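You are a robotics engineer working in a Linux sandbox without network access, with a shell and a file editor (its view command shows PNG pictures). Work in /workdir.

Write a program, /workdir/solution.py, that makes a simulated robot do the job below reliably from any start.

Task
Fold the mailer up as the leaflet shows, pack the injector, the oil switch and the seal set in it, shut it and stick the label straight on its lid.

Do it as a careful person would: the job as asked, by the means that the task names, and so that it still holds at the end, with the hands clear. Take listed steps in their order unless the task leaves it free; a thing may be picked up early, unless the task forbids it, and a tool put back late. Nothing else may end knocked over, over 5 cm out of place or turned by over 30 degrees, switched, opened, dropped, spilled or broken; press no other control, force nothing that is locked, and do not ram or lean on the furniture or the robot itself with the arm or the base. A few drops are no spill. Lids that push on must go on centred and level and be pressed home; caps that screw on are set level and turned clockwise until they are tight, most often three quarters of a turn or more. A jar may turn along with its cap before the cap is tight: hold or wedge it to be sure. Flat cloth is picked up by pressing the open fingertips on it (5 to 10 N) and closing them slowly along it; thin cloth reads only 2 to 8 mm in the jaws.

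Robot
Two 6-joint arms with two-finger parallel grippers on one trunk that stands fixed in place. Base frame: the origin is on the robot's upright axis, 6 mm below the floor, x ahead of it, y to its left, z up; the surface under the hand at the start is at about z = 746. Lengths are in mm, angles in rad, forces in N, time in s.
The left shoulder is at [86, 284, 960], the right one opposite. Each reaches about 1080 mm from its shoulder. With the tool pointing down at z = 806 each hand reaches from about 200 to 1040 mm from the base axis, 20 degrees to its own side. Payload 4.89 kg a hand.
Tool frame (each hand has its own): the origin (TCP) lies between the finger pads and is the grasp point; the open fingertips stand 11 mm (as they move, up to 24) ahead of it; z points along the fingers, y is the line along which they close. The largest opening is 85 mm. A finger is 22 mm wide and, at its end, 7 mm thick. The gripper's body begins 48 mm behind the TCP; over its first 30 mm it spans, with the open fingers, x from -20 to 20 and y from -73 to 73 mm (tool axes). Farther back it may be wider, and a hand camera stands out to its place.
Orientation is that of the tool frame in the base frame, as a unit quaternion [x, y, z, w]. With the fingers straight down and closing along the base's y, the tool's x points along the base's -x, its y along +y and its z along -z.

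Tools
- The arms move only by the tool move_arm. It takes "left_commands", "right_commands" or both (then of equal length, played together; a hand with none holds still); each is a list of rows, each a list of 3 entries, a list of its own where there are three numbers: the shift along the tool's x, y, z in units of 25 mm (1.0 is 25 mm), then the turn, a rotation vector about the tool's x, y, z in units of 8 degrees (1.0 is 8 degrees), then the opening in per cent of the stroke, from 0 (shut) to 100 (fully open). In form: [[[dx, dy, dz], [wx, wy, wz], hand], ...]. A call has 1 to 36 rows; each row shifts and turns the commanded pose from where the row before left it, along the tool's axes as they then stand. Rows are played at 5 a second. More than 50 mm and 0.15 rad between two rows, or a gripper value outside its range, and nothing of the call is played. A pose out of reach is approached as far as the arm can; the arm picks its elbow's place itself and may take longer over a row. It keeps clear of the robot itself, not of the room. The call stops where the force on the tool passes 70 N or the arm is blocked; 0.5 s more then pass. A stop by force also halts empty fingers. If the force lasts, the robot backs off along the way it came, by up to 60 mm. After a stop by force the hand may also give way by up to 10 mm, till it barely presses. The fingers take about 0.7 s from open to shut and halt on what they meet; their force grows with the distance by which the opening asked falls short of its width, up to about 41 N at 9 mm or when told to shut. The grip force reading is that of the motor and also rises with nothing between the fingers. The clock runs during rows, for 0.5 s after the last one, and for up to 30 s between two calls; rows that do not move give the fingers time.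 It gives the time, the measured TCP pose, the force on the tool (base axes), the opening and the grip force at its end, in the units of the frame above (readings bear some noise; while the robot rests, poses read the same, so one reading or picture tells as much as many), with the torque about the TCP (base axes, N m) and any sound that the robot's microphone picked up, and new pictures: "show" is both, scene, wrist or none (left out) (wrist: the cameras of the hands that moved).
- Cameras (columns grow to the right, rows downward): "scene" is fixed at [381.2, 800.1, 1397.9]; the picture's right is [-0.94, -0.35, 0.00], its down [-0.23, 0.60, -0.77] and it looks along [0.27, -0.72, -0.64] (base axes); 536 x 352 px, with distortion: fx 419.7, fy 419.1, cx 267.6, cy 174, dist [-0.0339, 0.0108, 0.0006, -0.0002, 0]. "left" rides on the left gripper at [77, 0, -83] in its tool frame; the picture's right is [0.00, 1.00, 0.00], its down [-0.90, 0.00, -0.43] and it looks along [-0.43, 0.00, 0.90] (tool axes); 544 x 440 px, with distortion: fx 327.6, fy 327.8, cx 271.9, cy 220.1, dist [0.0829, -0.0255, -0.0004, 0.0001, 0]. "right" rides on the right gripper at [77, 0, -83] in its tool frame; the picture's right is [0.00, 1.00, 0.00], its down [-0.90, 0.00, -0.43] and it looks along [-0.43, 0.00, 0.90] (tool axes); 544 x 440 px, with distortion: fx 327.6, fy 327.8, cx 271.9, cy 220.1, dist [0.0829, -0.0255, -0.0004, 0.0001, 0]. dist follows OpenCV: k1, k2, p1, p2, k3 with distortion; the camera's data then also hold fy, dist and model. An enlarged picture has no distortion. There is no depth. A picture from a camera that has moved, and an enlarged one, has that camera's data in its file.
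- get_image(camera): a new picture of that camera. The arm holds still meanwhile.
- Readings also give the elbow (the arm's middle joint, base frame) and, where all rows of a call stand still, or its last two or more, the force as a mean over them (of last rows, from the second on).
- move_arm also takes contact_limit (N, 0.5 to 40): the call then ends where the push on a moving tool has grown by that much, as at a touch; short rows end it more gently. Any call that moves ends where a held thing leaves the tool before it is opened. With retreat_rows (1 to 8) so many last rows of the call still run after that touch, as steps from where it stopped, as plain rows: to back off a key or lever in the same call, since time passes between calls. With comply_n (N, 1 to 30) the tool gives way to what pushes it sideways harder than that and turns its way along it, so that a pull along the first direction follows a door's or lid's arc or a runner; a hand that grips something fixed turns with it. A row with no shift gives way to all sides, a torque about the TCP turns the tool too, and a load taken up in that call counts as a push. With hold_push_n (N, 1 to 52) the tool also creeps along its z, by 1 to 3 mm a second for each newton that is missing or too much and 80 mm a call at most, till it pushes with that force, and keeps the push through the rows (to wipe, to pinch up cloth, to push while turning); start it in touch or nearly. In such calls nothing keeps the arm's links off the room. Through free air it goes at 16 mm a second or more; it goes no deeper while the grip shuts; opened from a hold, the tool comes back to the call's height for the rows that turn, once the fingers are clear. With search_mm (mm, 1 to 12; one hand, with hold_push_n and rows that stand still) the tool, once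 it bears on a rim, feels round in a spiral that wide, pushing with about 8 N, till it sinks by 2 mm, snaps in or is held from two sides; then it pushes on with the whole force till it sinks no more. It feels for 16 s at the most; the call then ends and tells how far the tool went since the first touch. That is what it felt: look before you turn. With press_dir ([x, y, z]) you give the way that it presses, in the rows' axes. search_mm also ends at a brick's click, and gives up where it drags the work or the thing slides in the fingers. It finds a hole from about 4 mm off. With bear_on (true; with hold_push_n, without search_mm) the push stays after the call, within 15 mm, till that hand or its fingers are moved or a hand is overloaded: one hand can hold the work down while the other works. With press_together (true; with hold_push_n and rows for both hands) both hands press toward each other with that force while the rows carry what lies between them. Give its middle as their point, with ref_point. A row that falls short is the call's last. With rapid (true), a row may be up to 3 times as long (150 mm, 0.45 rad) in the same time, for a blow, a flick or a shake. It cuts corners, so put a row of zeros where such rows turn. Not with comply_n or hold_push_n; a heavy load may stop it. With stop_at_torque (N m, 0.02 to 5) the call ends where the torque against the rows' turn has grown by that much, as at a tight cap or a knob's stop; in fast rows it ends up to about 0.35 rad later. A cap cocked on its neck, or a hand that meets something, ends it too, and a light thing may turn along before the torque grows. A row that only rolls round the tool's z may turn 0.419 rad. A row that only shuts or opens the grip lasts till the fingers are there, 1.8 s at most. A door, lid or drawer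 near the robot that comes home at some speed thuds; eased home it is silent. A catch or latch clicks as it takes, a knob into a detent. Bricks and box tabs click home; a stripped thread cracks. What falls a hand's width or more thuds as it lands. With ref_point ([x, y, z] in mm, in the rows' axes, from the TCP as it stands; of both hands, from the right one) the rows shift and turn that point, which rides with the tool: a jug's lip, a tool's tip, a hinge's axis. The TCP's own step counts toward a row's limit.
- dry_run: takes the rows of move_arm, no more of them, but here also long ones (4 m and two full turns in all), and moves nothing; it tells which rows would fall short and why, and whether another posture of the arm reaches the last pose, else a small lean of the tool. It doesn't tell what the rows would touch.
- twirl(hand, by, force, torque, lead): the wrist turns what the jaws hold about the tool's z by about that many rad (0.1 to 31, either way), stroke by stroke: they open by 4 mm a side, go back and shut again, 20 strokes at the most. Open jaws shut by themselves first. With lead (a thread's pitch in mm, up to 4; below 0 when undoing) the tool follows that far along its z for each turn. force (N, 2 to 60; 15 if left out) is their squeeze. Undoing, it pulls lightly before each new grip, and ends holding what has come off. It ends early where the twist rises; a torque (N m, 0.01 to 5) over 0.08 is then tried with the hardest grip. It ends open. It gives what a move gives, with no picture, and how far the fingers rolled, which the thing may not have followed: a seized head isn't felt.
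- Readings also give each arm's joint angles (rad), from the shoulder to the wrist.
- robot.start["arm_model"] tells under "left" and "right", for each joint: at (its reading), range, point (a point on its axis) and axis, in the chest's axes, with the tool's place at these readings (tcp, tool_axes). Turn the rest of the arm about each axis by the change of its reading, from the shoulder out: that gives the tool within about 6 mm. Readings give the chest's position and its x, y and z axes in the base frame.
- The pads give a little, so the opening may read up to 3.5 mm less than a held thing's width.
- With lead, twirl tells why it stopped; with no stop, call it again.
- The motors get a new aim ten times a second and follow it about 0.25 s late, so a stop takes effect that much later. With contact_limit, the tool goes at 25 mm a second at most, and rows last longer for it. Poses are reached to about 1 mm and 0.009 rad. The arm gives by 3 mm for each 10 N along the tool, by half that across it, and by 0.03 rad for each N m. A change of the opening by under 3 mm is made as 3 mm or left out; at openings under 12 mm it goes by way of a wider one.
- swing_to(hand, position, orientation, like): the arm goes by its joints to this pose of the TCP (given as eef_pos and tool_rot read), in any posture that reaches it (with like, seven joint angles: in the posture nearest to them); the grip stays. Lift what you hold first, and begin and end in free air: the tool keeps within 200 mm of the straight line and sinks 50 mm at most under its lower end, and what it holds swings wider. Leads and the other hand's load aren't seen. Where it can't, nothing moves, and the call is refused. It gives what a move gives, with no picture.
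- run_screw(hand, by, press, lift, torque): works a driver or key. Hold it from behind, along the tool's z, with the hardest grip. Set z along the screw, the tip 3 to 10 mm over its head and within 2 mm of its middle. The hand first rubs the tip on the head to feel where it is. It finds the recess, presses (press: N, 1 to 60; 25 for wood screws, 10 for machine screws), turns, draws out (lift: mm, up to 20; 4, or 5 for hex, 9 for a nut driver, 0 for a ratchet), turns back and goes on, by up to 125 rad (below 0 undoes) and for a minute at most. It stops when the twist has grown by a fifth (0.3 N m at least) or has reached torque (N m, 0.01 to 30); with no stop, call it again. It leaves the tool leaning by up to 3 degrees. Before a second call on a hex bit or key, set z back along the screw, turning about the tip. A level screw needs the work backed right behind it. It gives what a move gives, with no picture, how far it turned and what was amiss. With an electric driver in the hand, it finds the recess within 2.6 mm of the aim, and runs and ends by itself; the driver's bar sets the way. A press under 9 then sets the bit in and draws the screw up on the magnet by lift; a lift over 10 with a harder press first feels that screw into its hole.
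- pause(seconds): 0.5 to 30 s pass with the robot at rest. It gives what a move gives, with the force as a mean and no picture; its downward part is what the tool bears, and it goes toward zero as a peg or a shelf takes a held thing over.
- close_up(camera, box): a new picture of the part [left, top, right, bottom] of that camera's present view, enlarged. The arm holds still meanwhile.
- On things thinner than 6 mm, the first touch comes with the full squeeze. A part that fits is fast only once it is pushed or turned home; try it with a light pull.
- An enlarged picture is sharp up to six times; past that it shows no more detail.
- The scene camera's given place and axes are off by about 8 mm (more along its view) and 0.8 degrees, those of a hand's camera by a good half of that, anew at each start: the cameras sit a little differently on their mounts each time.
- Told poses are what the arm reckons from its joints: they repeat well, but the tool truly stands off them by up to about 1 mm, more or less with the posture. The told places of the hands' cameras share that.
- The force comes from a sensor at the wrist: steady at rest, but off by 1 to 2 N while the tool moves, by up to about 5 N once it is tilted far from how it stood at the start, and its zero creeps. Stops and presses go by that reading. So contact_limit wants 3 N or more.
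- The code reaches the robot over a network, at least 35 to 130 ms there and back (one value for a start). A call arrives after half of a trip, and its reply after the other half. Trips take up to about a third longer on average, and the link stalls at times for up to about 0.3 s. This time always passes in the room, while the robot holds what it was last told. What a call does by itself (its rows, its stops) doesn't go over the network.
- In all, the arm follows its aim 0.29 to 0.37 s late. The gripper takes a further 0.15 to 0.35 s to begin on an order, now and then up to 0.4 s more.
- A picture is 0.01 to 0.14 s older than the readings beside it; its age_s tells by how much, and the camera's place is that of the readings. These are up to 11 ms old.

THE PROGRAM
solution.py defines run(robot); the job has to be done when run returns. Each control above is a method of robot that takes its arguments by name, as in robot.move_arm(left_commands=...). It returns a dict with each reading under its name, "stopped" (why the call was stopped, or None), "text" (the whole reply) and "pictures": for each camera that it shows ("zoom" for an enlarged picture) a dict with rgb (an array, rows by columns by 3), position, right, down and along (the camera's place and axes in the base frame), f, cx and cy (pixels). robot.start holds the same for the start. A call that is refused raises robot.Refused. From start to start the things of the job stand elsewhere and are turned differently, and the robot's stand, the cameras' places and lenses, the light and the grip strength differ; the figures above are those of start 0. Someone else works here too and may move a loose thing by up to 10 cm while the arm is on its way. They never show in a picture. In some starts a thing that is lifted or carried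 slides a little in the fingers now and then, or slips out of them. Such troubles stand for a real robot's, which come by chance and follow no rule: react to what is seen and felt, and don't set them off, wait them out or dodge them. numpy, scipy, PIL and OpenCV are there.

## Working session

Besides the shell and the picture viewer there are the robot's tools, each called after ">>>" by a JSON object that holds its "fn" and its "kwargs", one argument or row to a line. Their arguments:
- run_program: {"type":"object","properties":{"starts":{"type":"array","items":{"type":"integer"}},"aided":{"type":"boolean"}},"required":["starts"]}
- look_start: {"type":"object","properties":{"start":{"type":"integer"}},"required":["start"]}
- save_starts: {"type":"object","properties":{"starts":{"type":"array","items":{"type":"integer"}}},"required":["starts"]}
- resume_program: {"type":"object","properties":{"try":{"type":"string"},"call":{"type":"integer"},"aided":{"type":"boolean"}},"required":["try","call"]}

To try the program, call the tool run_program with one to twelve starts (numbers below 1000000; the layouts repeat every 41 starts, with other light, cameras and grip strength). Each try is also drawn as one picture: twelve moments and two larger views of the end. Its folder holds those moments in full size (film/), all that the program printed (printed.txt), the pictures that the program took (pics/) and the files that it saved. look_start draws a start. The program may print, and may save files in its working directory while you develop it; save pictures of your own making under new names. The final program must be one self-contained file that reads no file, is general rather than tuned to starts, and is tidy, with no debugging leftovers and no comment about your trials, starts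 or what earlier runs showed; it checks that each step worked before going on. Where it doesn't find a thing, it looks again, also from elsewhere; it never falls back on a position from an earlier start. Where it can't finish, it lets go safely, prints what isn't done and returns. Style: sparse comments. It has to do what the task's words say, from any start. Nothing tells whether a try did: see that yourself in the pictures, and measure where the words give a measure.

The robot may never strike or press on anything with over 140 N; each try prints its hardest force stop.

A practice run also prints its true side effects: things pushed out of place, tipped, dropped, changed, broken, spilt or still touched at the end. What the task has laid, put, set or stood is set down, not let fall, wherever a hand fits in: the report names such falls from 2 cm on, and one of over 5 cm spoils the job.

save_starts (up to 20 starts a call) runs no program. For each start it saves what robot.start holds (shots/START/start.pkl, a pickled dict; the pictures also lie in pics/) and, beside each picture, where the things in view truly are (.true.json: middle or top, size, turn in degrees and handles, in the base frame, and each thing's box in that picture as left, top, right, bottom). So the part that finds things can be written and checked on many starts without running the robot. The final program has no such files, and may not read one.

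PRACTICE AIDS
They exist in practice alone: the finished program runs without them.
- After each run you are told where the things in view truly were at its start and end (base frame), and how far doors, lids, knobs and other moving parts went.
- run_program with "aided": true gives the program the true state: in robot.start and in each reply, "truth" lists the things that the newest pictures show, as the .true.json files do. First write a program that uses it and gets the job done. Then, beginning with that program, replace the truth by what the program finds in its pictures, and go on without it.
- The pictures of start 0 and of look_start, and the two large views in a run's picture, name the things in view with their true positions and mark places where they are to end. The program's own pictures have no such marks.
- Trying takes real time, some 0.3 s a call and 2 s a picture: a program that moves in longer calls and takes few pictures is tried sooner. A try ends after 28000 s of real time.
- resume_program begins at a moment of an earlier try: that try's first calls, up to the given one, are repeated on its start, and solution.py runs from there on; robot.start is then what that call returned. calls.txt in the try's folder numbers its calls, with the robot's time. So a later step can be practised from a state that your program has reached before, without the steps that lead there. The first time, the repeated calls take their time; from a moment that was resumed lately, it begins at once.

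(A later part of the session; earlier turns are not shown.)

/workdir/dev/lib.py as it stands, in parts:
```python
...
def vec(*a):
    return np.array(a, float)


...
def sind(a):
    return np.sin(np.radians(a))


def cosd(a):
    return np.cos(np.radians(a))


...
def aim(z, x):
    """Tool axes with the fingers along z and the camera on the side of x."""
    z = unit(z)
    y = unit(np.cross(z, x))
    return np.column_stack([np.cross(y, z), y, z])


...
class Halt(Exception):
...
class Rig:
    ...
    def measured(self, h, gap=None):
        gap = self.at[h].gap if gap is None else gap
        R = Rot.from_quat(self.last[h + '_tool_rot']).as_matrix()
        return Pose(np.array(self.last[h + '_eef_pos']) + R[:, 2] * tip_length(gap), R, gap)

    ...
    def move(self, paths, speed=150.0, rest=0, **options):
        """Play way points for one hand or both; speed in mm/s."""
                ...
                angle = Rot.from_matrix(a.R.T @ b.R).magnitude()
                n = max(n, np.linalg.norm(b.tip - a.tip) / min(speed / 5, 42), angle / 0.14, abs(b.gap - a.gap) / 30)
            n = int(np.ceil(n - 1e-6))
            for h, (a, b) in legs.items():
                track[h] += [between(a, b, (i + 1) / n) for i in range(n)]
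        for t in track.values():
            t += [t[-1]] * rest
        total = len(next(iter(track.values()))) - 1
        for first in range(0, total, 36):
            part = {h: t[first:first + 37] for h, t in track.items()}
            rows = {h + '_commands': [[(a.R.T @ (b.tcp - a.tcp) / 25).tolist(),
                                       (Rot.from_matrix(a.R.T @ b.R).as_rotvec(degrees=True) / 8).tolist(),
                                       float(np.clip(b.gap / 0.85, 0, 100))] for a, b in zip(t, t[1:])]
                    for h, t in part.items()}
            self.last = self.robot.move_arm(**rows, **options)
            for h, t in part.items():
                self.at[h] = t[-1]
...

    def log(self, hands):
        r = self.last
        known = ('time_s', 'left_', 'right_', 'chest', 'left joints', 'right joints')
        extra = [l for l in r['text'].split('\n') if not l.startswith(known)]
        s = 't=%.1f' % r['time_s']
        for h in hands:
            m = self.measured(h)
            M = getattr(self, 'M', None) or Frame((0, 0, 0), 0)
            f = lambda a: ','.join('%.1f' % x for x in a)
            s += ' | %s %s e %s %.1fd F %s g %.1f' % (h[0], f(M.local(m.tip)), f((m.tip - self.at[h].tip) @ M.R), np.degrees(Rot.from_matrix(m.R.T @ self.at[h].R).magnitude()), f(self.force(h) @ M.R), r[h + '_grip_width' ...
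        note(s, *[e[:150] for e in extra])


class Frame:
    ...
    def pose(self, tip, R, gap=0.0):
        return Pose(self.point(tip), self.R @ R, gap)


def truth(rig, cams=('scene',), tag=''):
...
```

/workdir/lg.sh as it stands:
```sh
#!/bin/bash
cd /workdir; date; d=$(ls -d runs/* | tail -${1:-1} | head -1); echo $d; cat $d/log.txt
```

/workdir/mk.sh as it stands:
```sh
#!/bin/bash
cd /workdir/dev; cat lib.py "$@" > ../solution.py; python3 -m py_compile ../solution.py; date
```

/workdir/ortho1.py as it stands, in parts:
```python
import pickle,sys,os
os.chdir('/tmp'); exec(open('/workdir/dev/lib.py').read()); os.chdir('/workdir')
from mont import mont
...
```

View /tmp/a.png

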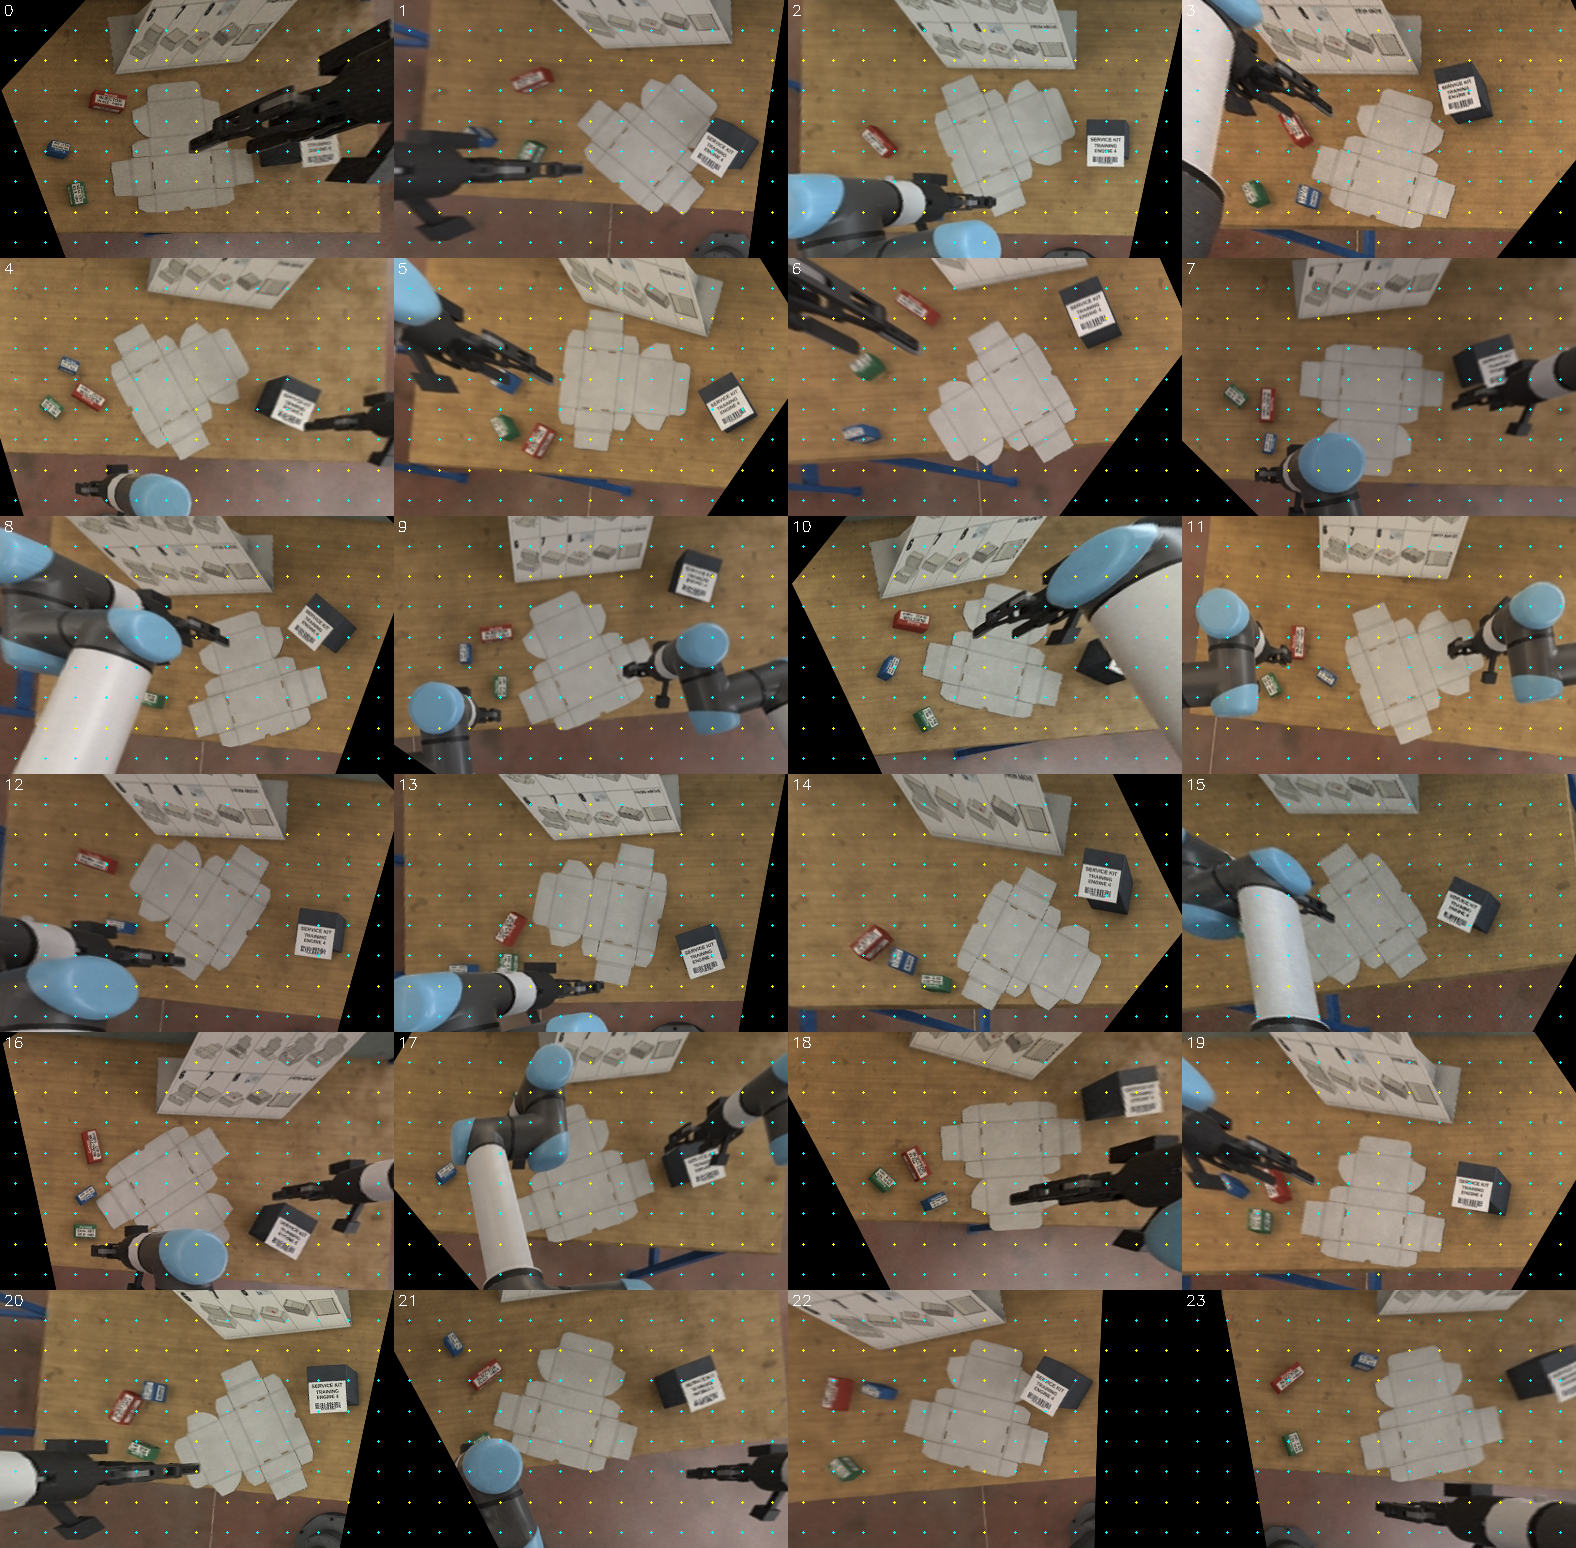

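```bash
cd /workdir
cat > dev/e2.py <<'EOF'
def main(g):
    M=g.M=Frame((641,49.6,746),-83.9)
    V=aim((0,0,-1),(0,-1,0))
    g.move({'right':[M.pose((0,40,80),V,85),M.pose((0,40,8),V,85)]},rest=1)
    g.move({'right':M.pose((0,40,-2),V,85)},speed=20,rest=1)
    M=g.M=Frame((600,100,746),-90)
    g.move({'right':M.pose((0,40,-2),V,85)},speed=60,rest=1)
    g.move({'right':M.pose((0,40,60),V,85)},speed=100)
    truth(g,('scene',),'slid')
    HL=aim((sind(40),0,-cosd(40)),(0,1,0))
    HL=aim((sind(40),0,-cosd(40)),(-1,0,0))
    HL=aim((sind(40),0,-cosd(40)),(0,-1,0))
    def pad(v,w,a):
        P=aim((0,sind(a),-cosd(a)),(1,0,0))
        y=vec(0,cosd(a),sind(a))
        return M.pose(vec(25,v,w+7*sind(a))+y*34.5,P,70)
    g.move({'right':pad(-129,60,4)})
    g.move({'left':M.pose((0,45,60),HL)},rest=1)
    g.move({'left':M.pose((20,45,10),HL),'right':pad(-129,5,4)},rest=1)
    g.move({'left':M.pose((20,45,-9),HL),'right':pad(-129,-1.5,4)},speed=20,rest=2)
    def edge(t,i=7): return pad(-61.5-(60.5-i)*cosd(t)-1.5*sind(t),60.5*sind(t)-1.5,4+t/3)
    g.move({'right':edge(0,3)},speed=20,rest=1)
    g.move({'right':edge(0)},speed=20,rest=1); g.log(['left'])
    for t in (3,6,10,15,20,30):
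        g.move({'right':edge(t)},speed=20)
    T=truth(g,('right',),'held30')
    g.move({'right':pad(-150,50,4)})
    # outer face of shut fingers
    B=aim((0,0,-1),(1,0,0))
    def edge(t,i=8): return M.pose((25,-61.5-(60.5-i)*cosd(t)-1.5*sind(t)-7,60.5*sind(t)-1.5),B)
    g.move({'right':[edge(30,-30),edge(5,-10)]},rest=3)
    g.move({'right':edge(0,-5)},speed=20,rest=1)
    g.move({'right':edge(0)},speed=20,rest=1)
    for t in (3,6,10,15,20,30):
        g.move({'right':edge(t)},speed=20)
    T=truth(g,('right',),'held30')
EOF
./mk.sh e2.py
```

```text
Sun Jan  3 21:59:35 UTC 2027
```

>>> {"fn": "run_program", "kwargs": {
  "starts": [0],
  "aided": true
}}

```text
start 0: the program ran to its end; ended at 43 s after 29 calls; force stops 0; side effects: sk mailer is still touched; picture: runs/011_start0/film.png
truly, at the start (base frame, mm): mailer middle [641.0, 50.0, 747.0], turned -84.0 degrees; injector middle [866.0, 302.0, 757.0], turned -101.0 degrees; mailer inside top [645.0, 50.0, 749.0], turned -84.0 degrees; oil switch middle [706.0, 466.0, 762.0], turned 77.0 degrees; seal set middle [565.0, 402.0, 757.0], turned -169.0 degrees; label middle [681.0, -267.0, 821.0], turned -83.0 degrees; mailer right inner wall middle [662.0, -151.0, 747.0], turned to 0.0 degrees (shut 90.0, open 0.0); mailer right wall top middle [659.0, -117.0, 747.0], turned to 0.0 degrees (shut 90.0, open 0.0); label feeder middle [717.0, -262.0, 783.0], turned -83.0 degrees; mailer right outer wall middle [655.0, -84.0, 747.0], turned to 0.0 degrees (shut 90.0, open 0.0); mailer right front ear middle [564.0, -87.0, 747.0], turned to -0.0 degrees (shut 90.0, open 0.0); mailer right back ear middle [745.0, -68.0, 747.0], turned to 0.0 degrees (shut 90.0, open 0.0);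 mailer front wall middle [550.0, 40.0, 747.0], turned to 0.0 degrees (shut 90.0, open 0.0); mailer right lid wing middle [836.0, -45.0, 747.0], turned to 0.0 degrees (shut 90.0, open 0.0); mailer back wall middle [733.0, 59.0, 747.0], turned to -0.0 degrees (shut 90.0, open 0.0); mailer left inner wall middle [620.0, 250.0, 747.0], turned to 0.0 degrees (shut 90.0, open 0.0)
truly, at the end (base frame, mm): mailer middle [606.0, 88.0, 747.0], turned -88.0 degrees; injector middle [866.0, 302.0, 757.0], turned -101.0 degrees; mailer inside top [610.0, 88.0, 749.0], turned -88.0 degrees; oil switch middle [706.0, 466.0, 762.0], turned 77.0 degrees; seal set middle [565.0, 402.0, 757.0], turned -169.0 degrees; label middle [681.0, -267.0, 821.0], turned -83.0 degrees; mailer back wall middle [699.0, 91.0, 747.0], turned to 0.0 degrees (shut 90.0, open 0.0); mailer front wall middle [515.0, 85.0, 748.0], turned to 0.3 degrees (shut 90.0, open 0.0); mailer right front ear middle [519.0, -42.0, 748.0], turned to 0.0 degrees (shut 90.0, open 0.0); mailer left back ear middle [694.0, 218.0, 748.0], turned to 0.0 degrees (shut 90.0, open 0.0); mailer left outer wall middle [603.0, 222.0, 748.0], turned to 0.0 degrees (shut 90.0, open 0.0); mailer lid middle [789.0, 93.0, 747.0], turned to -0.0 degrees (shut 90.0, open 0.0); mailer right back ear middle [701.0, -37.0, 748.0], turned to 0.1 degrees (shut 90.0, open 0.0); mailer right outer wall middle [610.0, -46.0, 748.0], turned to 0.0 degrees (shut 90.0, open 0.0); mailer left front ear middle [512.0, 213.0, 748.0], turned to 0.0 degrees (shut 90.0, open 0.0); mailer left wall top middle [602.0, 256.0, 748.0], turned to -0.0 degrees (shut 90.0, open 0.0)
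truly, parts that move: mailer right inner wall turns from 90 (shut) to 0 (open) degrees: 0 at the start, 0 to 0 on the way, -0 at the end; mailer right wall top turns from 90 (shut) to 0 (open) degrees: 0 at the start, 0 to 0 on the way, 0 at the end; mailer right outer wall turns from 90 (shut) to 0 (open) degrees: 0 at the start, 0 to 0 on the way, 0 at the end; mailer right front ear turns from 90 (shut) to 0 (open) degrees: -0 at the start, -0 to -0 on the way, 0 at the end; mailer right back ear turns from 90 (shut) to 0 (open) degrees: 0 at the start, 0 to 0.1 on the way, 0.1 at the end; mailer front wall turns from 90 (shut) to 0 (open) degrees: 0 at the start, 0 to 0.3 on the way, 0.3 at the end; mailer right lid wing turns from 90 (shut) to 0 (open) degrees: 0 at the start, 0 to 0 on the way, 0 at the end; mailer back wall turns from 90 (shut) to 0 (open) degrees: -0 at the start, -0 to -0 on the way, 0 at the end
```

```bash
cd /workdir; ./lg.sh
```

```text
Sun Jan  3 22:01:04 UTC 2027
runs/011_start0
t=3.3 | r -0.5,38.6,8.1 e -0.5,-1.4,0.1 0.3d F -0.0,0.7,0.1 g 85.1
t=4.8 | r -0.7,39.5,3.1 e -0.7,-0.5,5.1 0.1d F 0.2,-3.6,10.5 g 85.6
t=7.0 | r 0.8,41.9,2.7 e 0.8,1.9,4.7 0.8d F 2.0,2.6,7.9 g 86.0
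t=8.5 | r -0.3,39.1,60.1 e -0.3,-0.9,0.1 0.4d F 0.1,0.7,-0.5 g 85.1
TRUTH slid [606.0, 88.0, 748.0] -88.0 0 {}
t=11.7 | r 25.3,-95.1,63.4 e 0.3,-0.5,0.5 0.3d F 0.0,0.5,0.0 g 69.9
t=15.4 | l -0.4,44.8,59.9 e -0.4,-0.2,-0.1 0.4d F 0.6,2.5,-0.5 g 0.0
t=16.7 | l 19.8,44.7,9.9 e -0.2,-0.3,-0.1 0.4d F 1.5,2.6,-1.3 g 0.0 | r 25.1,-94.9,8.3 e 0.1,-0.3,0.4 0.1d F 0.1,0.5,-0.4 g 69.9
t=18.9 | l 19.7,44.8,4.8 e -0.3,-0.2,13.8 0.7d F -0.7,-8.3,35.1 g 0.0 | r 25.3,-95.9,2.8 e 0.3,-1.3,1.4 0.1d F 0.7,1.0,1.1 g 69.9
t=21.2 | r 24.9,-85.8,2.7 e -0.1,-1.2,1.3 0.4d F 1.5,-0.5,3.2 g 70.4
t=22.4 | r 24.8,-82.4,2.4 e -0.2,-1.8,1.0 0.5d F -0.3,-2.8,3.8 g 70.8
t=22.4 | l 19.7,44.9,4.8 e -0.3,-0.1,13.8 0.7d F -0.6,-7.6,34.8 g 0.0
t=23.3 | r 24.8,-81.6,5.1 e -0.2,-1.0,-0.2 0.2d F 0.3,0.5,0.0 g 69.9
t=24.2 | r 25.0,-80.9,9.1 e 0.0,-0.3,-0.0 0.2d F 0.2,0.3,-0.6 g 69.9
t=25.3 | r 24.4,-81.1,14.4 e -0.6,-0.9,0.1 0.3d F 0.1,0.3,-0.8 g 69.9
t=26.4 | r 24.4,-80.0,19.9 e -0.6,-0.5,-0.7 0.2d F 0.1,0.1,-0.9 g 69.9
t=27.6 | r 24.4,-79.1,26.7 e -0.6,-0.7,-0.1 0.2d F 0.4,0.6,-0.1 g 69.9
t=29.1 | r 24.9,-75.7,38.9 e -0.1,-0.6,0.1 0.1d F -0.1,0.2,-0.2 g 69.9
TRUTH held30 [606.0, 88.0, 747.0] -88.0 0 {}
t=30.5 | r 24.8,-117.0,53.1 e -0.2,-1.4,0.2 0.2d F -0.2,0.1,0.3 g 69.9
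t=32.6 | r 25.5,-139.3,3.7 e 0.5,-0.5,-0.1 0.2d F 0.2,-0.0,-0.1 g 0.0
t=34.0 | r 24.5,-135.4,0.1 e -0.5,-1.4,1.6 0.1d F -0.2,-2.3,4.3 g 0.0
t=35.7 | r 24.5,-122.3,0.1 e -0.5,-1.3,1.6 0.2d F -0.0,-2.6,4.1 g 0.0
t=36.7 | r 25.1,-121.4,1.3 e 0.1,-0.4,-0.4 0.2d F -0.3,-0.2,0.0 g 0.0
t=37.6 | r 24.7,-121.7,4.7 e -0.3,-0.9,-0.2 0.2d F 0.0,0.4,0.0 g 0.0
t=38.9 | r 25.3,-121.3,9.3 e 0.3,-0.9,0.3 0.2d F 0.4,-0.1,-0.4 g 0.0
t=40.0 | r 25.4,-120.6,14.4 e 0.4,-1.0,0.2 0.2d F 0.1,-0.4,-0.8 g 0.0
t=41.2 | r 24.8,-120.0,19.4 e -0.2,-1.7,0.2 0.2d F -0.4,-0.1,-0.7 g 0.0
t=42.5 | r 24.9,-115.7,29.1 e -0.1,-1.0,0.3 0.2d F 0.0,0.2,-0.3 g 0.0
TRUTH held30 [606.0, 88.0, 747.0] -88.0 0 {}
```

```bash
cd /workdir; cat > dev/e2.py <<'EOF'
def main(g):
    M=g.M=Frame((606,88,746),-88.3)
    HL=aim((sind(40),0,-cosd(40)),(0,-1,0))
    def pad(v,w,a):
        P=aim((0,sind(a),-cosd(a)),(1,0,0))
        y=vec(0,cosd(a),sind(a))
        return M.pose(vec(25,v,w+7*sind(a))+y*35,P,70)
    g.move({'right':pad(-129,60,4)})
    g.move({'left':M.pose((0,45,60),HL)},rest=1)
    g.move({'left':M.pose((20,45,10),HL),'right':pad(-129,5,4)},rest=1)
    g.move({'left':M.pose((20,45,-9),HL),'right':pad(-129,-1.,4)},speed=20,rest=2)
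    def edge(t,i=7): return pad(-61.5-(60.5-i)*cosd(t)-1.5*sind(t),60.5*sind(t)-1.,4+t/3)
    g.move({'right':edge(0,3)},speed=20,rest=1)
    g.move({'right':edge(0)},speed=20,rest=1); g.log(['left'])
    for t in (3,6,10,15,20,30):
        g.move({'right':edge(t)},speed=20)
    T=truth(g,('right',),'held30')
    if T['mailer front wall']['now']>20: return
    g.move({'right':pad(-150,50,4)})
    # outer face of shut fingers
    B=aim((0,0,-1),(1,0,0))
    def edge(t,i=8): return M.pose((25,-61.5-(60.5-i)*cosd(t)-1.5*sind(t)-7,60.5*sind(t)-.7),B)
    g.move({'right':[edge(30,-30),edge(5,-10)]},rest=3)
    g.move({'right':edge(0,-5)},speed=20,rest=1)
    g.move({'right':edge(0)},speed=20,rest=1)
    for t in (3,6,10,15,20,30):
        g.move({'right':edge(t)},speed=20)
    T=truth(g,('right',),'held30')
EOF
./mk.sh e2.py
```

```text
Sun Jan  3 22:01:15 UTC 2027
```

>>> {"fn": "resume_program", "kwargs": {
  "try": "011_start0",
  "call": 4,
  "aided": true
}}

```text
start 0: the program ran to its end; ended at 42 s after 24 calls; force stops 0; side effects: sk mailer is still touched; picture: runs/012_start0/film.png
truly, at the start (base frame, mm): mailer middle [641.0, 50.0, 747.0], turned -84.0 degrees; injector middle [866.0, 302.0, 757.0], turned -101.0 degrees; mailer inside top [645.0, 50.0, 749.0], turned -84.0 degrees; oil switch middle [706.0, 466.0, 762.0], turned 77.0 degrees; seal set middle [565.0, 402.0, 757.0], turned -169.0 degrees; label middle [681.0, -267.0, 821.0], turned -83.0 degrees; mailer right inner wall middle [662.0, -151.0, 747.0], turned to 0.0 degrees (shut 90.0, open 0.0); mailer right wall top middle [659.0, -117.0, 747.0], turned to 0.0 degrees (shut 90.0, open 0.0); label feeder middle [717.0, -262.0, 783.0], turned -83.0 degrees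; mailer right outer wall middle [655.0, -84.0, 747.0], turned to 0.0 degrees (shut 90.0, open 0.0); mailer right front ear middle [564.0, -87.0, 747.0], turned to -0.0 degrees (shut 90.0, open 0.0); mailer right back ear middle [745.0, -68.0, 747.0], turned to 0.0 degrees (shut 90.0, open 0.0); mailer front wall middle [550.0, 40.0, 747.0], turned to 0.0 degrees (shut 90.0, open 0.0); mailer right lid wing middle [836.0, -45.0, 747.0], turned to 0.0 degrees (shut 90.0, open 0.0); mailer back wall middle [733.0, 59.0, 747.0], turned to -0.0 degrees (shut 90.0, open 0.0); mailer left inner wall middle [620.0, 250.0, 747.0], turned to 0.0 degrees (shut 90.0, open 0.0)
truly, at the end (base frame, mm): mailer middle [608.0, 88.0, 747.0], turned -88.0 degrees; injector middle [866.0, 302.0, 757.0], turned -101.0 degrees; mailer inside top [612.0, 88.0, 749.0], turned -88.0 degrees; oil switch middle [706.0, 466.0, 762.0], turned 77.0 degrees; seal set middle [565.0, 402.0, 757.0], turned -169.0 degrees; label middle [681.0, -267.0, 821.0], turned -83.0 degrees; mailer back wall middle [701.0, 91.0, 747.0], turned to 0.0 degrees (shut 90.0, open 0.0); mailer front wall middle [517.0, 85.0, 748.0], turned to 0.1 degrees (shut 90.0, open 0.0); mailer right front ear middle [522.0, -42.0, 748.0], turned to 0.0 degrees (shut 90.0, open 0.0); mailer right back ear middle [703.0, -36.0, 748.0], turned to 0.1 degrees (shut 90.0, open 0.0); mailer lid middle [791.0, 94.0, 747.0], turned to 0.0 degrees (shut 90.0, open 0.0); mailer right outer wall middle [613.0, -46.0, 748.0], turned to 0.0 degrees (shut 90.0, open 0.0); mailer left back ear middle [695.0, 218.0, 748.0], turned to 0.1 degrees (shut 90.0, open 0.0); mailer left outer wall middle [604.0, 222.0, 748.0], turned to 0.1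 degrees (shut 90.0, open 0.0); mailer left front ear middle [514.0, 213.0, 748.0], turned to 0.0 degrees (shut 90.0, open 0.0); mailer left wall top middle [603.0, 256.0, 748.0], turned to 0.0 degrees (shut 90.0, open 0.0)
truly, parts that move: mailer right inner wall turns from 90 (shut) to 0 (open) degrees: 0 at the start, 0 to 0 on the way, -0 at the end; mailer right wall top turns from 90 (shut) to 0 (open) degrees: 0 at the start, 0 to 0 on the way, -0 at the end; mailer right outer wall turns from 90 (shut) to 0 (open) degrees: 0 at the start, 0 to 0 on the way, 0 at the end; mailer right front ear turns from 90 (shut) to 0 (open) degrees: -0 at the start, -0 to -0 on the way, 0 at the end; mailer right back ear turns from 90 (shut) to 0 (open) degrees: 0 at the start, 0 to 0.1 on the way, 0.1 at the end; mailer front wall turns from 90 (shut) to 0 (open) degrees: 0 at the start, 0 to 12.7 on the way, 0.1 at the end; mailer right lid wing turns from 90 (shut) to 0 (open) degrees: 0 at the start, 0 to 0 on the way, 0 at the end; mailer back wall turns from 90 (shut) to 0 (open) degrees: -0 at the start, -0 to -0 on the way, 0 at the end
```

```bash
cd /workdir; ./lg.sh
```

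```text
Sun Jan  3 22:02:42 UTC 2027
runs/012_start0
t=11.6 | r 24.6,-94.0,63.3 e -0.4,0.1,0.4 0.3d F -0.4,0.4,-0.1 g 70.4
t=15.3 | l -0.5,45.3,60.2 e -0.5,0.3,0.2 0.1d F 0.6,2.8,-0.8 g 0.0
t=16.6 | l 19.4,45.1,9.9 e -0.6,0.1,-0.1 0.1d F 1.0,2.4,-1.0 g 0.0 | r 24.4,-94.6,8.4 e -0.6,-0.5,0.5 0.3d F 0.2,0.1,0.0 g 70.4
t=18.7 | l 19.6,45.4,4.8 e -0.4,0.4,13.8 0.8d F 1.3,-6.1,29.9 g 0.0 | r 24.3,-94.4,2.9 e -0.7,-0.3,1.0 0.3d F 0.2,0.5,-0.3 g 70.4
t=20.2 | r 24.7,-86.7,2.4 e -0.3,-2.6,0.4 0.4d F -0.2,-4.1,-0.5 g 70.8
t=21.4 | r 24.7,-84.2,2.4 e -0.3,-4.2,0.4 0.8d F 0.7,-8.7,0.4 g 71.5
t=21.4 | l 18.9,46.8,5.0 e -1.1,1.8,14.0 0.9d F 0.4,-0.7,28.8 g 0.0
t=22.3 | r 24.6,-84.1,5.8 e -0.4,-3.9,-0.0 0.5d F -0.6,-7.3,-0.9 g 71.3
t=23.2 | r 24.9,-83.9,9.7 e -0.1,-3.8,-0.0 0.9d F 0.4,-6.1,-1.3 g 70.8
t=24.4 | r 24.8,-83.5,14.2 e -0.2,-3.7,-0.7 0.7d F 0.5,-6.1,-2.5 g 70.8
t=25.5 | r 24.5,-80.1,22.3 e -0.5,-1.1,1.1 0.5d F -0.1,0.4,-0.5 g 70.4
t=26.6 | r 24.8,-78.4,28.5 e -0.2,-0.5,1.0 0.6d F -0.2,0.5,-0.7 g 70.4
t=28.3 | r 24.8,-75.0,40.6 e -0.2,-0.3,1.2 0.3d F 0.1,0.3,-0.8 g 70.4
TRUTH held30 [608.0, 88.0, 747.0] -88.0 0 {}
t=30.4 | r 23.8,-114.7,53.3 e -1.2,0.4,0.3 0.5d F 0.1,0.1,-0.1 g 70.4
t=32.5 | r 24.7,-139.0,4.9 e -0.3,-0.1,0.3 0.5d F 0.4,0.3,0.0 g 0.0
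t=33.8 | r 24.7,-134.3,0.2 e -0.3,-0.3,0.9 0.5d F -0.1,-0.2,0.0 g 0.0
t=35.5 | r 24.5,-125.1,-0.0 e -0.5,-4.1,0.7 1.1d F 0.9,-11.5,4.9 g 0.0
t=36.4 | r 24.1,-124.9,1.3 e -0.9,-3.9,-1.2 1.1d F 1.3,-8.7,-0.6 g 0.0
t=37.3 | r 24.5,-124.8,4.6 e -0.5,-3.9,-1.1 1.1d F 0.9,-9.1,-1.4 g 0.0
t=38.5 | r 24.4,-124.5,8.6 e -0.6,-4.0,-1.2 1.1d F 1.2,-8.5,-2.0 g 0.0
t=39.6 | r 24.7,-123.2,13.5 e -0.3,-3.6,-1.5 1.1d F 1.4,-7.8,-2.8 g 0.0
t=40.7 | r 24.0,-118.4,20.7 e -1.0,-0.0,0.7 0.6d F -0.1,0.3,-0.2 g 0.0
t=42.0 | r 24.5,-114.6,30.2 e -0.5,0.1,0.6 0.5d F -0.1,0.3,-0.6 g 0.0
TRUTH held30 [608.0, 88.0, 747.0] -88.0 0 {}
```

```bash
cd /workdir; cat > dev/e2.py <<'EOF'
def tframe(g,z=746,cams=('scene',),tag=''):
    m=truth(g,cams,tag)['mailer']
    g.M=Frame((*m['centre'][:2],z),m['yaw'])
    return g.M
def main(g):
    M=g.M=Frame((606,88,746),-88.3)
    V=aim((0,0,-1),(0,-1,0))
    g.move({'right':[M.pose((0,60,8),V,85)]})
    g.move({'right':M.pose((0,60,-7),V,85)},speed=30,rest=1)
    M=g.M=Frame((480,60,746),-90)
    g.move({'right':M.pose((0,60,-7),V,85)},speed=60,rest=1)
    g.move({'right':M.pose((0,60,60),V,85)},speed=100)
    M=tframe(g)
    HL=aim((sind(45),0,-cosd(45)),(0,-1,0))
    def f(v,w,a=30): return M.pose((45,v,w),aim((0,sind(a),-cosd(a)),(1,0,0)))
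    g.move({'right':f(-150,60)})
    g.move({'left':M.pose((-40,30,60),HL)})
    g.move({'left':M.pose((-40,30,10),HL),'right':f(-140,-20,45)},rest=1)
    g.move({'left':M.pose((-40,30,-2),HL),'right':f(-118,-20,45)},speed=30,rest=2)
    def push(t,r=45):
        a=max(0,45-t/2)
        d=vec(-cosd(t),sind(t));n=vec(-sind(t),-cosd(t))
        c=vec(-61.5,1.5)+r*d+1.5*n
        c=c-7*vec(cosd(a),sind(a))
        return f(c[0],c[1],a)
    cur=0
    for top in (20,40,65,90,110,130,150):
        g.move({'right':[push(t) for t in np.linspace(cur,top,6)]},speed=50,rest=2)
        truth(g,('right',),'held')
        cur=max(-3,top-65)
        g.move({'right':[push(t) for t in np.linspace(top,cur,6)]},speed=50,rest=2)
        truth(g,('right',),'free')
    g.robot.pause(seconds=15)
    truth(g,('right',),'free15')
EOF
./mk.sh e2.py
```

```text
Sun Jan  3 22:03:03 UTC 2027
```

>>> {"fn": "resume_program", "kwargs": {
  "try": "011_start0",
  "call": 4,
  "aided": true
}}

```text
start 0: the program ran to its end; ended at 16 s after 7 calls; force stops 0; side effects: none; picture: runs/013_start0/film.png
truly, at the start (base frame, mm): mailer middle [641.0, 50.0, 747.0], turned -84.0 degrees; injector middle [866.0, 302.0, 757.0], turned -101.0 degrees; mailer inside top [645.0, 50.0, 749.0], turned -84.0 degrees; oil switch middle [706.0, 466.0, 762.0], turned 77.0 degrees; seal set middle [565.0, 402.0, 757.0], turned -169.0 degrees; label middle [681.0, -267.0, 821.0], turned -83.0 degrees; mailer right inner wall middle [662.0, -151.0, 747.0], turned to 0.0 degrees (shut 90.0, open 0.0); mailer right wall top middle [659.0, -117.0, 747.0], turned to 0.0 degrees (shut 90.0, open 0.0); label feeder middle [717.0, -262.0, 783.0], turned -83.0 degrees; mailer right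 outer wall middle [655.0, -84.0, 747.0], turned to 0.0 degrees (shut 90.0, open 0.0); mailer right front ear middle [564.0, -87.0, 747.0], turned to -0.0 degrees (shut 90.0, open 0.0); mailer right back ear middle [745.0, -68.0, 747.0], turned to 0.0 degrees (shut 90.0, open 0.0); mailer front wall middle [550.0, 40.0, 747.0], turned to 0.0 degrees (shut 90.0, open 0.0); mailer right lid wing middle [836.0, -45.0, 747.0], turned to 0.0 degrees (shut 90.0, open 0.0); mailer back wall middle [733.0, 59.0, 747.0], turned to -0.0 degrees (shut 90.0, open 0.0); mailer left inner wall middle [620.0, 250.0, 747.0], turned to 0.0 degrees (shut 90.0, open 0.0)
truly, at the end (base frame, mm): mailer middle [493.0, 66.0, 748.0], turned -89.0 degrees; injector middle [866.0, 302.0, 757.0], turned -101.0 degrees; mailer inside top [497.0, 66.0, 749.0], turned -89.0 degrees; oil switch middle [706.0, 466.0, 762.0], turned 77.0 degrees; seal set middle [565.0, 402.0, 757.0], turned -169.0 degrees; label middle [681.0, -267.0, 821.0], turned -83.0 degrees; mailer back wall middle [585.0, 67.0, 748.0], turned to -0.0 degrees (shut 90.0, open 0.0); mailer right back ear middle [586.0, -60.0, 748.0], turned to 0.1 degrees (shut 90.0, open 0.0); mailer right outer wall middle [495.0, -68.0, 748.0], turned to 0.0 degrees (shut 90.0, open 0.0); mailer lid middle [676.0, 69.0, 747.0], turned to 0.0 degrees (shut 90.0, open 0.0); mailer front wall middle [402.0, 65.0, 748.0], turned to 0.0 degrees (shut 90.0, open 0.0); mailer left back ear middle [582.0, 195.0, 748.0], turned to 0.1 degrees (shut 90.0, open 0.0); mailer left outer wall middle [491.0, 200.0, 748.0], turned to 0.0 degrees (shut 90.0, open 0.0); mailer right wall top middle [496.0, -102.0, 748.0], turned to 0.0 degrees (shut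 90.0, open 0.0); mailer right lid wing middle [679.0, -46.0, 748.0], turned to 0.0 degrees (shut 90.0, open 0.0); mailer left wall top middle [491.0, 234.0, 748.0], turned to 0.0 degrees (shut 90.0, open 0.0)
truly, parts that move: mailer right inner wall turns from 90 (shut) to 0 (open) degrees: 0 at the start, 0 to 0 on the way, 0 at the end; mailer right wall top turns from 90 (shut) to 0 (open) degrees: 0 at the start, 0 to 0 on the way, 0 at the end; mailer right outer wall turns from 90 (shut) to 0 (open) degrees: 0 at the start, 0 to 0 on the way, 0 at the end; mailer right front ear turns from 90 (shut) to 0 (open) degrees: -0 at the start, -0 to -0 on the way, -0 at the end; mailer right back ear turns from 90 (shut) to 0 (open) degrees: 0 at the start, 0 to 0.1 on the way, 0.1 at the end; mailer front wall turns from 90 (shut) to 0 (open) degrees: 0 at the start, 0 to 0 on the way, 0 at the end; mailer right lid wing turns from 90 (shut) to 0 (open) degrees: 0 at the start, 0 to 0 on the way, 0 at the end; mailer back wall turns from 90 (shut) to 0 (open) degrees: -0 at the start, -0 to -0 on the way, -0 at the end
```

```bash
cd /workdir; ./lg.sh
```

```text
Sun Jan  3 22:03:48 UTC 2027
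runs/013_start0
t=9.6 | r 0.6,59.9,8.1 e 0.6,-0.1,0.1 0.6d F 0.1,-0.5,0.4 g 85.1
t=11.1 | r 0.4,59.9,2.9 e 0.4,-0.1,9.9 0.2d F 4.3,-6.3,19.7 g 85.6
t=14.2 | r -0.7,62.3,-1.4 e -0.7,2.3,5.6 0.3d F -0.9,4.4,10.2 g 88.1
t=15.3 | r 0.4,59.7,36.1 e 0.4,-0.3,-23.9 0.2d F -0.4,0.4,-0.5 g 85.1 stopped in row 3 (right hand): the held thing left the tool; the commanded pose is now the measured one
HALT stopped in row 3 (right hand): the held thing left the tool; the commanded pose is now the measured one
TRUTH  [493.0, 66.0, 748.0] -89.0 0 {}
```

```bash
cd /workdir; python3 - <<'EOF'
s=open('dev/lib.py').read()
a=s.index("        for first in range(0, total, 36):"); b=s.index("    def log(")
s=s[:a]+'''        first, self.lost = 0, False
        while first < total:
            part = {h: [self.at[h]] + t[first + 1:first + 37] for h, t in track.items()}
            rows = {h + '_commands': [[(a.R.T @ (b.tcp - a.tcp) / 25).tolist(),
                                       (Rot.from_matrix(a.R.T @ b.R).as_rotvec(degrees=True) / 8).tolist(),
                                       float(np.clip(b.gap / 0.85, 0, 100))] for a, b in zip(t, t[1:])]
                    for h, t in part.items()}
            self.last = self.robot.move_arm(**rows, **options)
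            for h, t in part.items():
                self.at[h] = t[-1]
            self.log(paths)
            if not self.last['stopped']:
                first += 36
                continue
            found = re.search(r'stopped in row (\\d+)', self.last['text'])
            row = int(found.group(1)) if found else 36
            for h, t in part.items():
                self.at[h] = self.measured(h, t[min(row, len(t) - 1)].gap)
            if 'as much as was asked' in self.last['text']:
                return True
            if 'left the tool' not in self.last['text']:
                raise Halt(self.last['stopped'])
            ahead = {h: t[min(first + max(row - 1, 1), total):] for h, t in track.items()}
            touched = self.move(ahead, speed, **options)
            self.lost = True
            return touched
        return False

'''+s[b:]
s="import re\n"+s
s+='''
def tframe(g,z=746,cams=('scene',),tag=''):
    m=truth(g,cams,tag)['mailer']
    g.M=Frame((*m['centre'][:2],z),m['yaw'])
    return g.M

'''
open('dev/lib.py','w').write(s)
s=open('dev/e2.py').read()
a=s.index("def tframe"); b=s.index("    M=tframe(g)")
s='''def main(g):
    M=g.M=Frame((493,66,746),-89)
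    V=aim((0,0,-1),(0,-1,0))
    g.move({'right':[M.pose((0,60,8),V,40)]},rest=1)
    g.move({'right':M.pose((0,60,-5),V,40)},speed=30,rest=1)
    M=g.M=Frame((463,66,746),-90)
    g.move({'right':M.pose((0,60,-5),V,40)},speed=60,rest=1)
    g.move({'right':M.pose((0,60,60),V,40)},speed=100)
'''+s[b:]
open('dev/e2.py','w').write(s)
EOF
./mk.sh e2.py
```

```text
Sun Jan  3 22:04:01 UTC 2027
```

>>> {"fn": "resume_program", "kwargs": {
  "try": "013_start0",
  "call": 8,
  "aided": true
}}

```text
start 0: the program ran to its end; ended at 94 s after 40 calls; force stops 0; side effects: sk mailer is still touched; sk mailer front is still touched; picture: runs/014_start0/film.png
truly, at the start (base frame, mm): mailer middle [641.0, 50.0, 747.0], turned -84.0 degrees; injector middle [866.0, 302.0, 757.0], turned -101.0 degrees; mailer inside top [645.0, 50.0, 749.0], turned -84.0 degrees; oil switch middle [706.0, 466.0, 762.0], turned 77.0 degrees; seal set middle [565.0, 402.0, 757.0], turned -169.0 degrees; label middle [681.0, -267.0, 821.0], turned -83.0 degrees; mailer right inner wall middle [662.0, -151.0, 747.0], turned to 0.0 degrees (shut 90.0, open 0.0); mailer right wall top middle [659.0, -117.0, 747.0], turned to 0.0 degrees (shut 90.0, open 0.0); label feeder middle [717.0, -262.0, 783.0], turned -83.0 degrees; mailer right outer wall middle [655.0, -84.0, 747.0], turned to 0.0 degrees (shut 90.0, open 0.0); mailer right front ear middle [564.0, -87.0, 747.0], turned to -0.0 degrees (shut 90.0, open 0.0); mailer right back ear middle [745.0, -68.0, 747.0], turned to 0.0 degrees (shut 90.0, open 0.0); mailer front wall middle [550.0, 40.0, 747.0], turned to 0.0 degrees (shut 90.0, open 0.0); mailer right lid wing middle [836.0, -45.0, 747.0],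 turned to 0.0 degrees (shut 90.0, open 0.0); mailer back wall middle [733.0, 59.0, 747.0], turned to -0.0 degrees (shut 90.0, open 0.0); mailer left inner wall middle [620.0, 250.0, 747.0], turned to 0.0 degrees (shut 90.0, open 0.0)
truly, at the end (base frame, mm): mailer middle [472.0, 66.0, 747.0], turned -88.0 degrees; injector middle [866.0, 302.0, 757.0], turned -101.0 degrees; mailer inside top [476.0, 66.0, 749.0], turned -88.0 degrees; oil switch middle [706.0, 466.0, 762.0], turned 77.0 degrees; seal set middle [565.0, 402.0, 757.0], turned -169.0 degrees; label middle [681.0, -267.0, 821.0], turned -83.0 degrees; mailer front wall middle [408.0, 64.0, 778.0], turned to 85.6 degrees (shut 90.0, open 0.0); mailer left outer wall middle [468.0, 200.0, 747.0], turned to 0.0 degrees (shut 90.0, open 0.0); mailer back wall middle [564.0, 69.0, 748.0], turned to 0.0 degrees (shut 90.0, open 0.0); mailer left back ear middle [559.0, 196.0, 748.0], turned to 0.1 degrees (shut 90.0, open 0.0); mailer right front ear middle [412.0, -63.0, 777.0], turned to -1.0 degrees (shut 90.0, open 0.0); mailer left wall top middle [467.0, 234.0, 748.0], turned to 0.0 degrees (shut 90.0, open 0.0); mailer left front ear middle [404.0, 191.0, 777.0], turned to -1.0 degrees (shut 90.0, open 0.0); mailer right outer wall middle [476.0, -68.0, 747.0], turned to -0.0 degrees (shut 90.0, open 0.0); mailer left inner wall middle [466.0, 267.0, 748.0], turned to 0.0 degrees (shut 90.0, open 0.0); mailer lid middle [655.0, 72.0, 748.0], turned to -0.0 degrees (shut 90.0, open 0.0)
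truly, parts that move: mailer right inner wall turns from 90 (shut) to 0 (open) degrees: 0 at the start, 0 to 0 on the way, 0 at the end; mailer right wall top turns from 90 (shut) to 0 (open) degrees: 0 at the start, 0 to 0 on the way, 0 at the end; mailer right outer wall turns from 90 (shut) to 0 (open) degrees: 0 at the start, 0 to 0 on the way, -0 at the end; mailer right front ear turns from 90 (shut) to 0 (open) degrees: -0 at the start, -9.3 to -0 on the way, -1 at the end; mailer right back ear turns from 90 (shut) to 0 (open) degrees: 0 at the start, 0 to 0.1 on the way, 0.1 at the end; mailer front wall turns from 90 (shut) to 0 (open) degrees: 0 at the start, 0 to 139.4 on the way, 85.6 at the end; mailer right lid wing turns from 90 (shut) to 0 (open) degrees: 0 at the start, 0 to 0 on the way, 0 at the end; mailer back wall turns from 90 (shut) to 0 (open) degrees: -0 at the start, -0 to -0 on the way, 0 at the end
```

```bash
cd /workdir; ./lg.sh; cat runs/013_start0/calls.txt
```

```text
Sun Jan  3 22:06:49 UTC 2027
runs/014_start0
t=17.2 | r 0.2,60.0,7.8 e 0.2,0.0,-0.2 0.2d F 0.0,0.0,0.3 g 40.5
t=18.8 | r -0.1,60.2,2.8 e -0.1,0.2,7.8 0.2d F 2.3,-3.9,17.7 g 41.2
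t=20.3 | r -0.7,63.9,2.8 e -0.7,3.9,7.8 0.7d F 0.2,5.0,15.3 g 41.2
t=21.3 | r 0.3,59.9,36.4 e 0.3,-0.1,-23.6 0.4d F 0.1,0.2,-0.4 g 40.5 stopped in row 3 (right hand): the held thing left the tool; the commanded pose is now the measured one
t=22.7 | r 0.2,60.3,60.3 e 0.2,0.3,0.3 0.3d F 0.0,0.2,-0.6 g 40.5
TRUTH  [469.0, 67.0, 748.0] -90.0 0 {}
t=26.5 | r 45.4,-150.1,60.3 e 0.4,-0.1,0.3 0.1d F 0.8,0.7,-0.2 g 0.0
t=29.8 | l -39.1,29.8,60.7 e 0.9,-0.2,0.7 0.3d F 0.3,2.9,-0.3 g 0.0
t=31.4 | l -40.4,30.3,10.0 e -0.4,0.3,0.0 0.2d F 1.4,2.0,-1.3 g 0.0 | r 45.0,-140.8,-19.7 e 0.0,-0.8,0.3 0.1d F 0.4,1.0,0.3 g 0.0
t=33.3 | l -40.1,30.2,6.1 e -0.1,0.2,8.1 0.5d F 1.5,-1.2,23.8 g 0.0 | r 44.7,-118.8,-19.7 e -0.3,-0.8,0.3 0.1d F 0.1,-1.7,-1.1 g 0.0
t=35.8 | r 45.6,-110.9,10.3 e 0.6,-0.9,-1.1 0.1d F 1.7,-1.7,-4.9 g 0.0
TRUTH held [471.0, 66.0, 748.0] -89.0 0 {'front wall': 31.1}
t=38.2 | r 45.6,-112.2,-7.2 e 0.6,-1.1,0.2 0.0d F 0.5,-0.1,-0.2 g 0.0
TRUTH free [471.0, 66.0, 747.0] -89.0 0 {'front wall': 14.1}
t=40.9 | r 45.4,-105.0,25.5 e 0.4,-1.7,-0.8 0.3d F 0.3,-2.6,-2.8 g 0.0
TRUTH held [472.0, 66.0, 747.0] -89.0 0 {'front wall': 46.9}
t=43.3 | r 45.3,-112.5,-6.8 e 0.3,-1.3,0.6 0.3d F 0.8,0.4,-0.3 g 0.0
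TRUTH free [472.0, 66.0, 747.0] -89.0 0 {'front wall': 21.6}
t=46.7 | r 45.0,-90.6,40.0 e 0.0,-1.8,-0.1 0.3d F -0.1,-2.7,-3.0 g 0.0
TRUTH held [472.0, 66.0, 747.0] -88.0 0 {'front wall': 67.7}
t=50.2 | r 45.3,-112.2,-5.4 e 0.3,-0.7,-0.4 0.3d F 1.0,0.6,-0.3 g 0.0
TRUTH free [472.0, 66.0, 747.0] -88.0 0 {'front wall': 33.0}
t=53.6 | r 44.8,-72.0,47.5 e -0.2,-2.0,1.0 0.3d F -1.1,-3.6,-1.1 g 0.0
TRUTH held [472.0, 66.0, 747.0] -88.0 0 {'front wall': 89.2}
t=57.1 | r 45.2,-109.9,15.5 e 0.2,-1.1,0.1 0.2d F 0.6,0.7,0.2 g 0.0
TRUTH free [472.0, 66.0, 747.0] -88.0 0 {'front wall': 45.2}
t=60.5 | r 44.5,-56.3,45.1 e -0.5,-1.8,0.8 0.4d F -1.5,-3.6,-0.3 g 0.0
TRUTH held [472.0, 66.0, 747.0] -88.0 0 {'front wall': 105.1}
t=64.0 | r 44.4,-101.7,30.1 e -0.6,-0.8,0.5 0.1d F 0.0,0.5,-0.2 g 0.0
TRUTH free [472.0, 66.0, 747.0] -88.0 0 {'front wall': 53.8}
t=67.4 | r 44.6,-42.0,38.7 e -0.4,-1.3,1.7 0.2d F 0.7,-1.9,3.2 g 0.0
TRUTH held [472.0, 66.0, 747.0] -88.0 0 {'front wall': 122.4}
t=70.8 | r 44.9,-89.3,40.2 e -0.1,-0.6,0.1 0.3d F -0.2,0.7,0.0 g 0.0
TRUTH free [472.0, 66.0, 747.0] -88.0 0 {'front wall': 68.8}
t=74.3 | r 44.2,-31.5,28.6 e -0.8,-1.3,3.3 0.3d F -0.5,-4.0,8.5 g 0.0
TRUTH held [472.0, 66.0, 747.0] -88.0 0 {'front wall': 139.4, 'right front ear': -9.3, 'left front ear': -9.3}
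t=77.7 | r 44.7,-75.3,45.6 e -0.3,-1.4,-0.3 0.4d F -0.3,0.3,-0.4 g 0.0
TRUTH free [472.0, 66.0, 747.0] -88.0 0 {'front wall': 85.6, 'right front ear': -1.0, 'left front ear': -1.0}
TRUTH free15 [472.0, 66.0, 747.0] -88.0 0 {'front wall': 85.6, 'right front ear': -1.0, 'left front ear': -1.0}
1 3.3 s move_arm
2 4.8 s move_arm
3 7.0 s move_arm
4 8.5 s move_arm
5 9.6 s move_arm
6 11.1 s move_arm
7 14.2 s move_arm
8 15.3 s move_arm
9 15.4 s get_image
10 15.5 s get_image
11 15.7 s get_image
```

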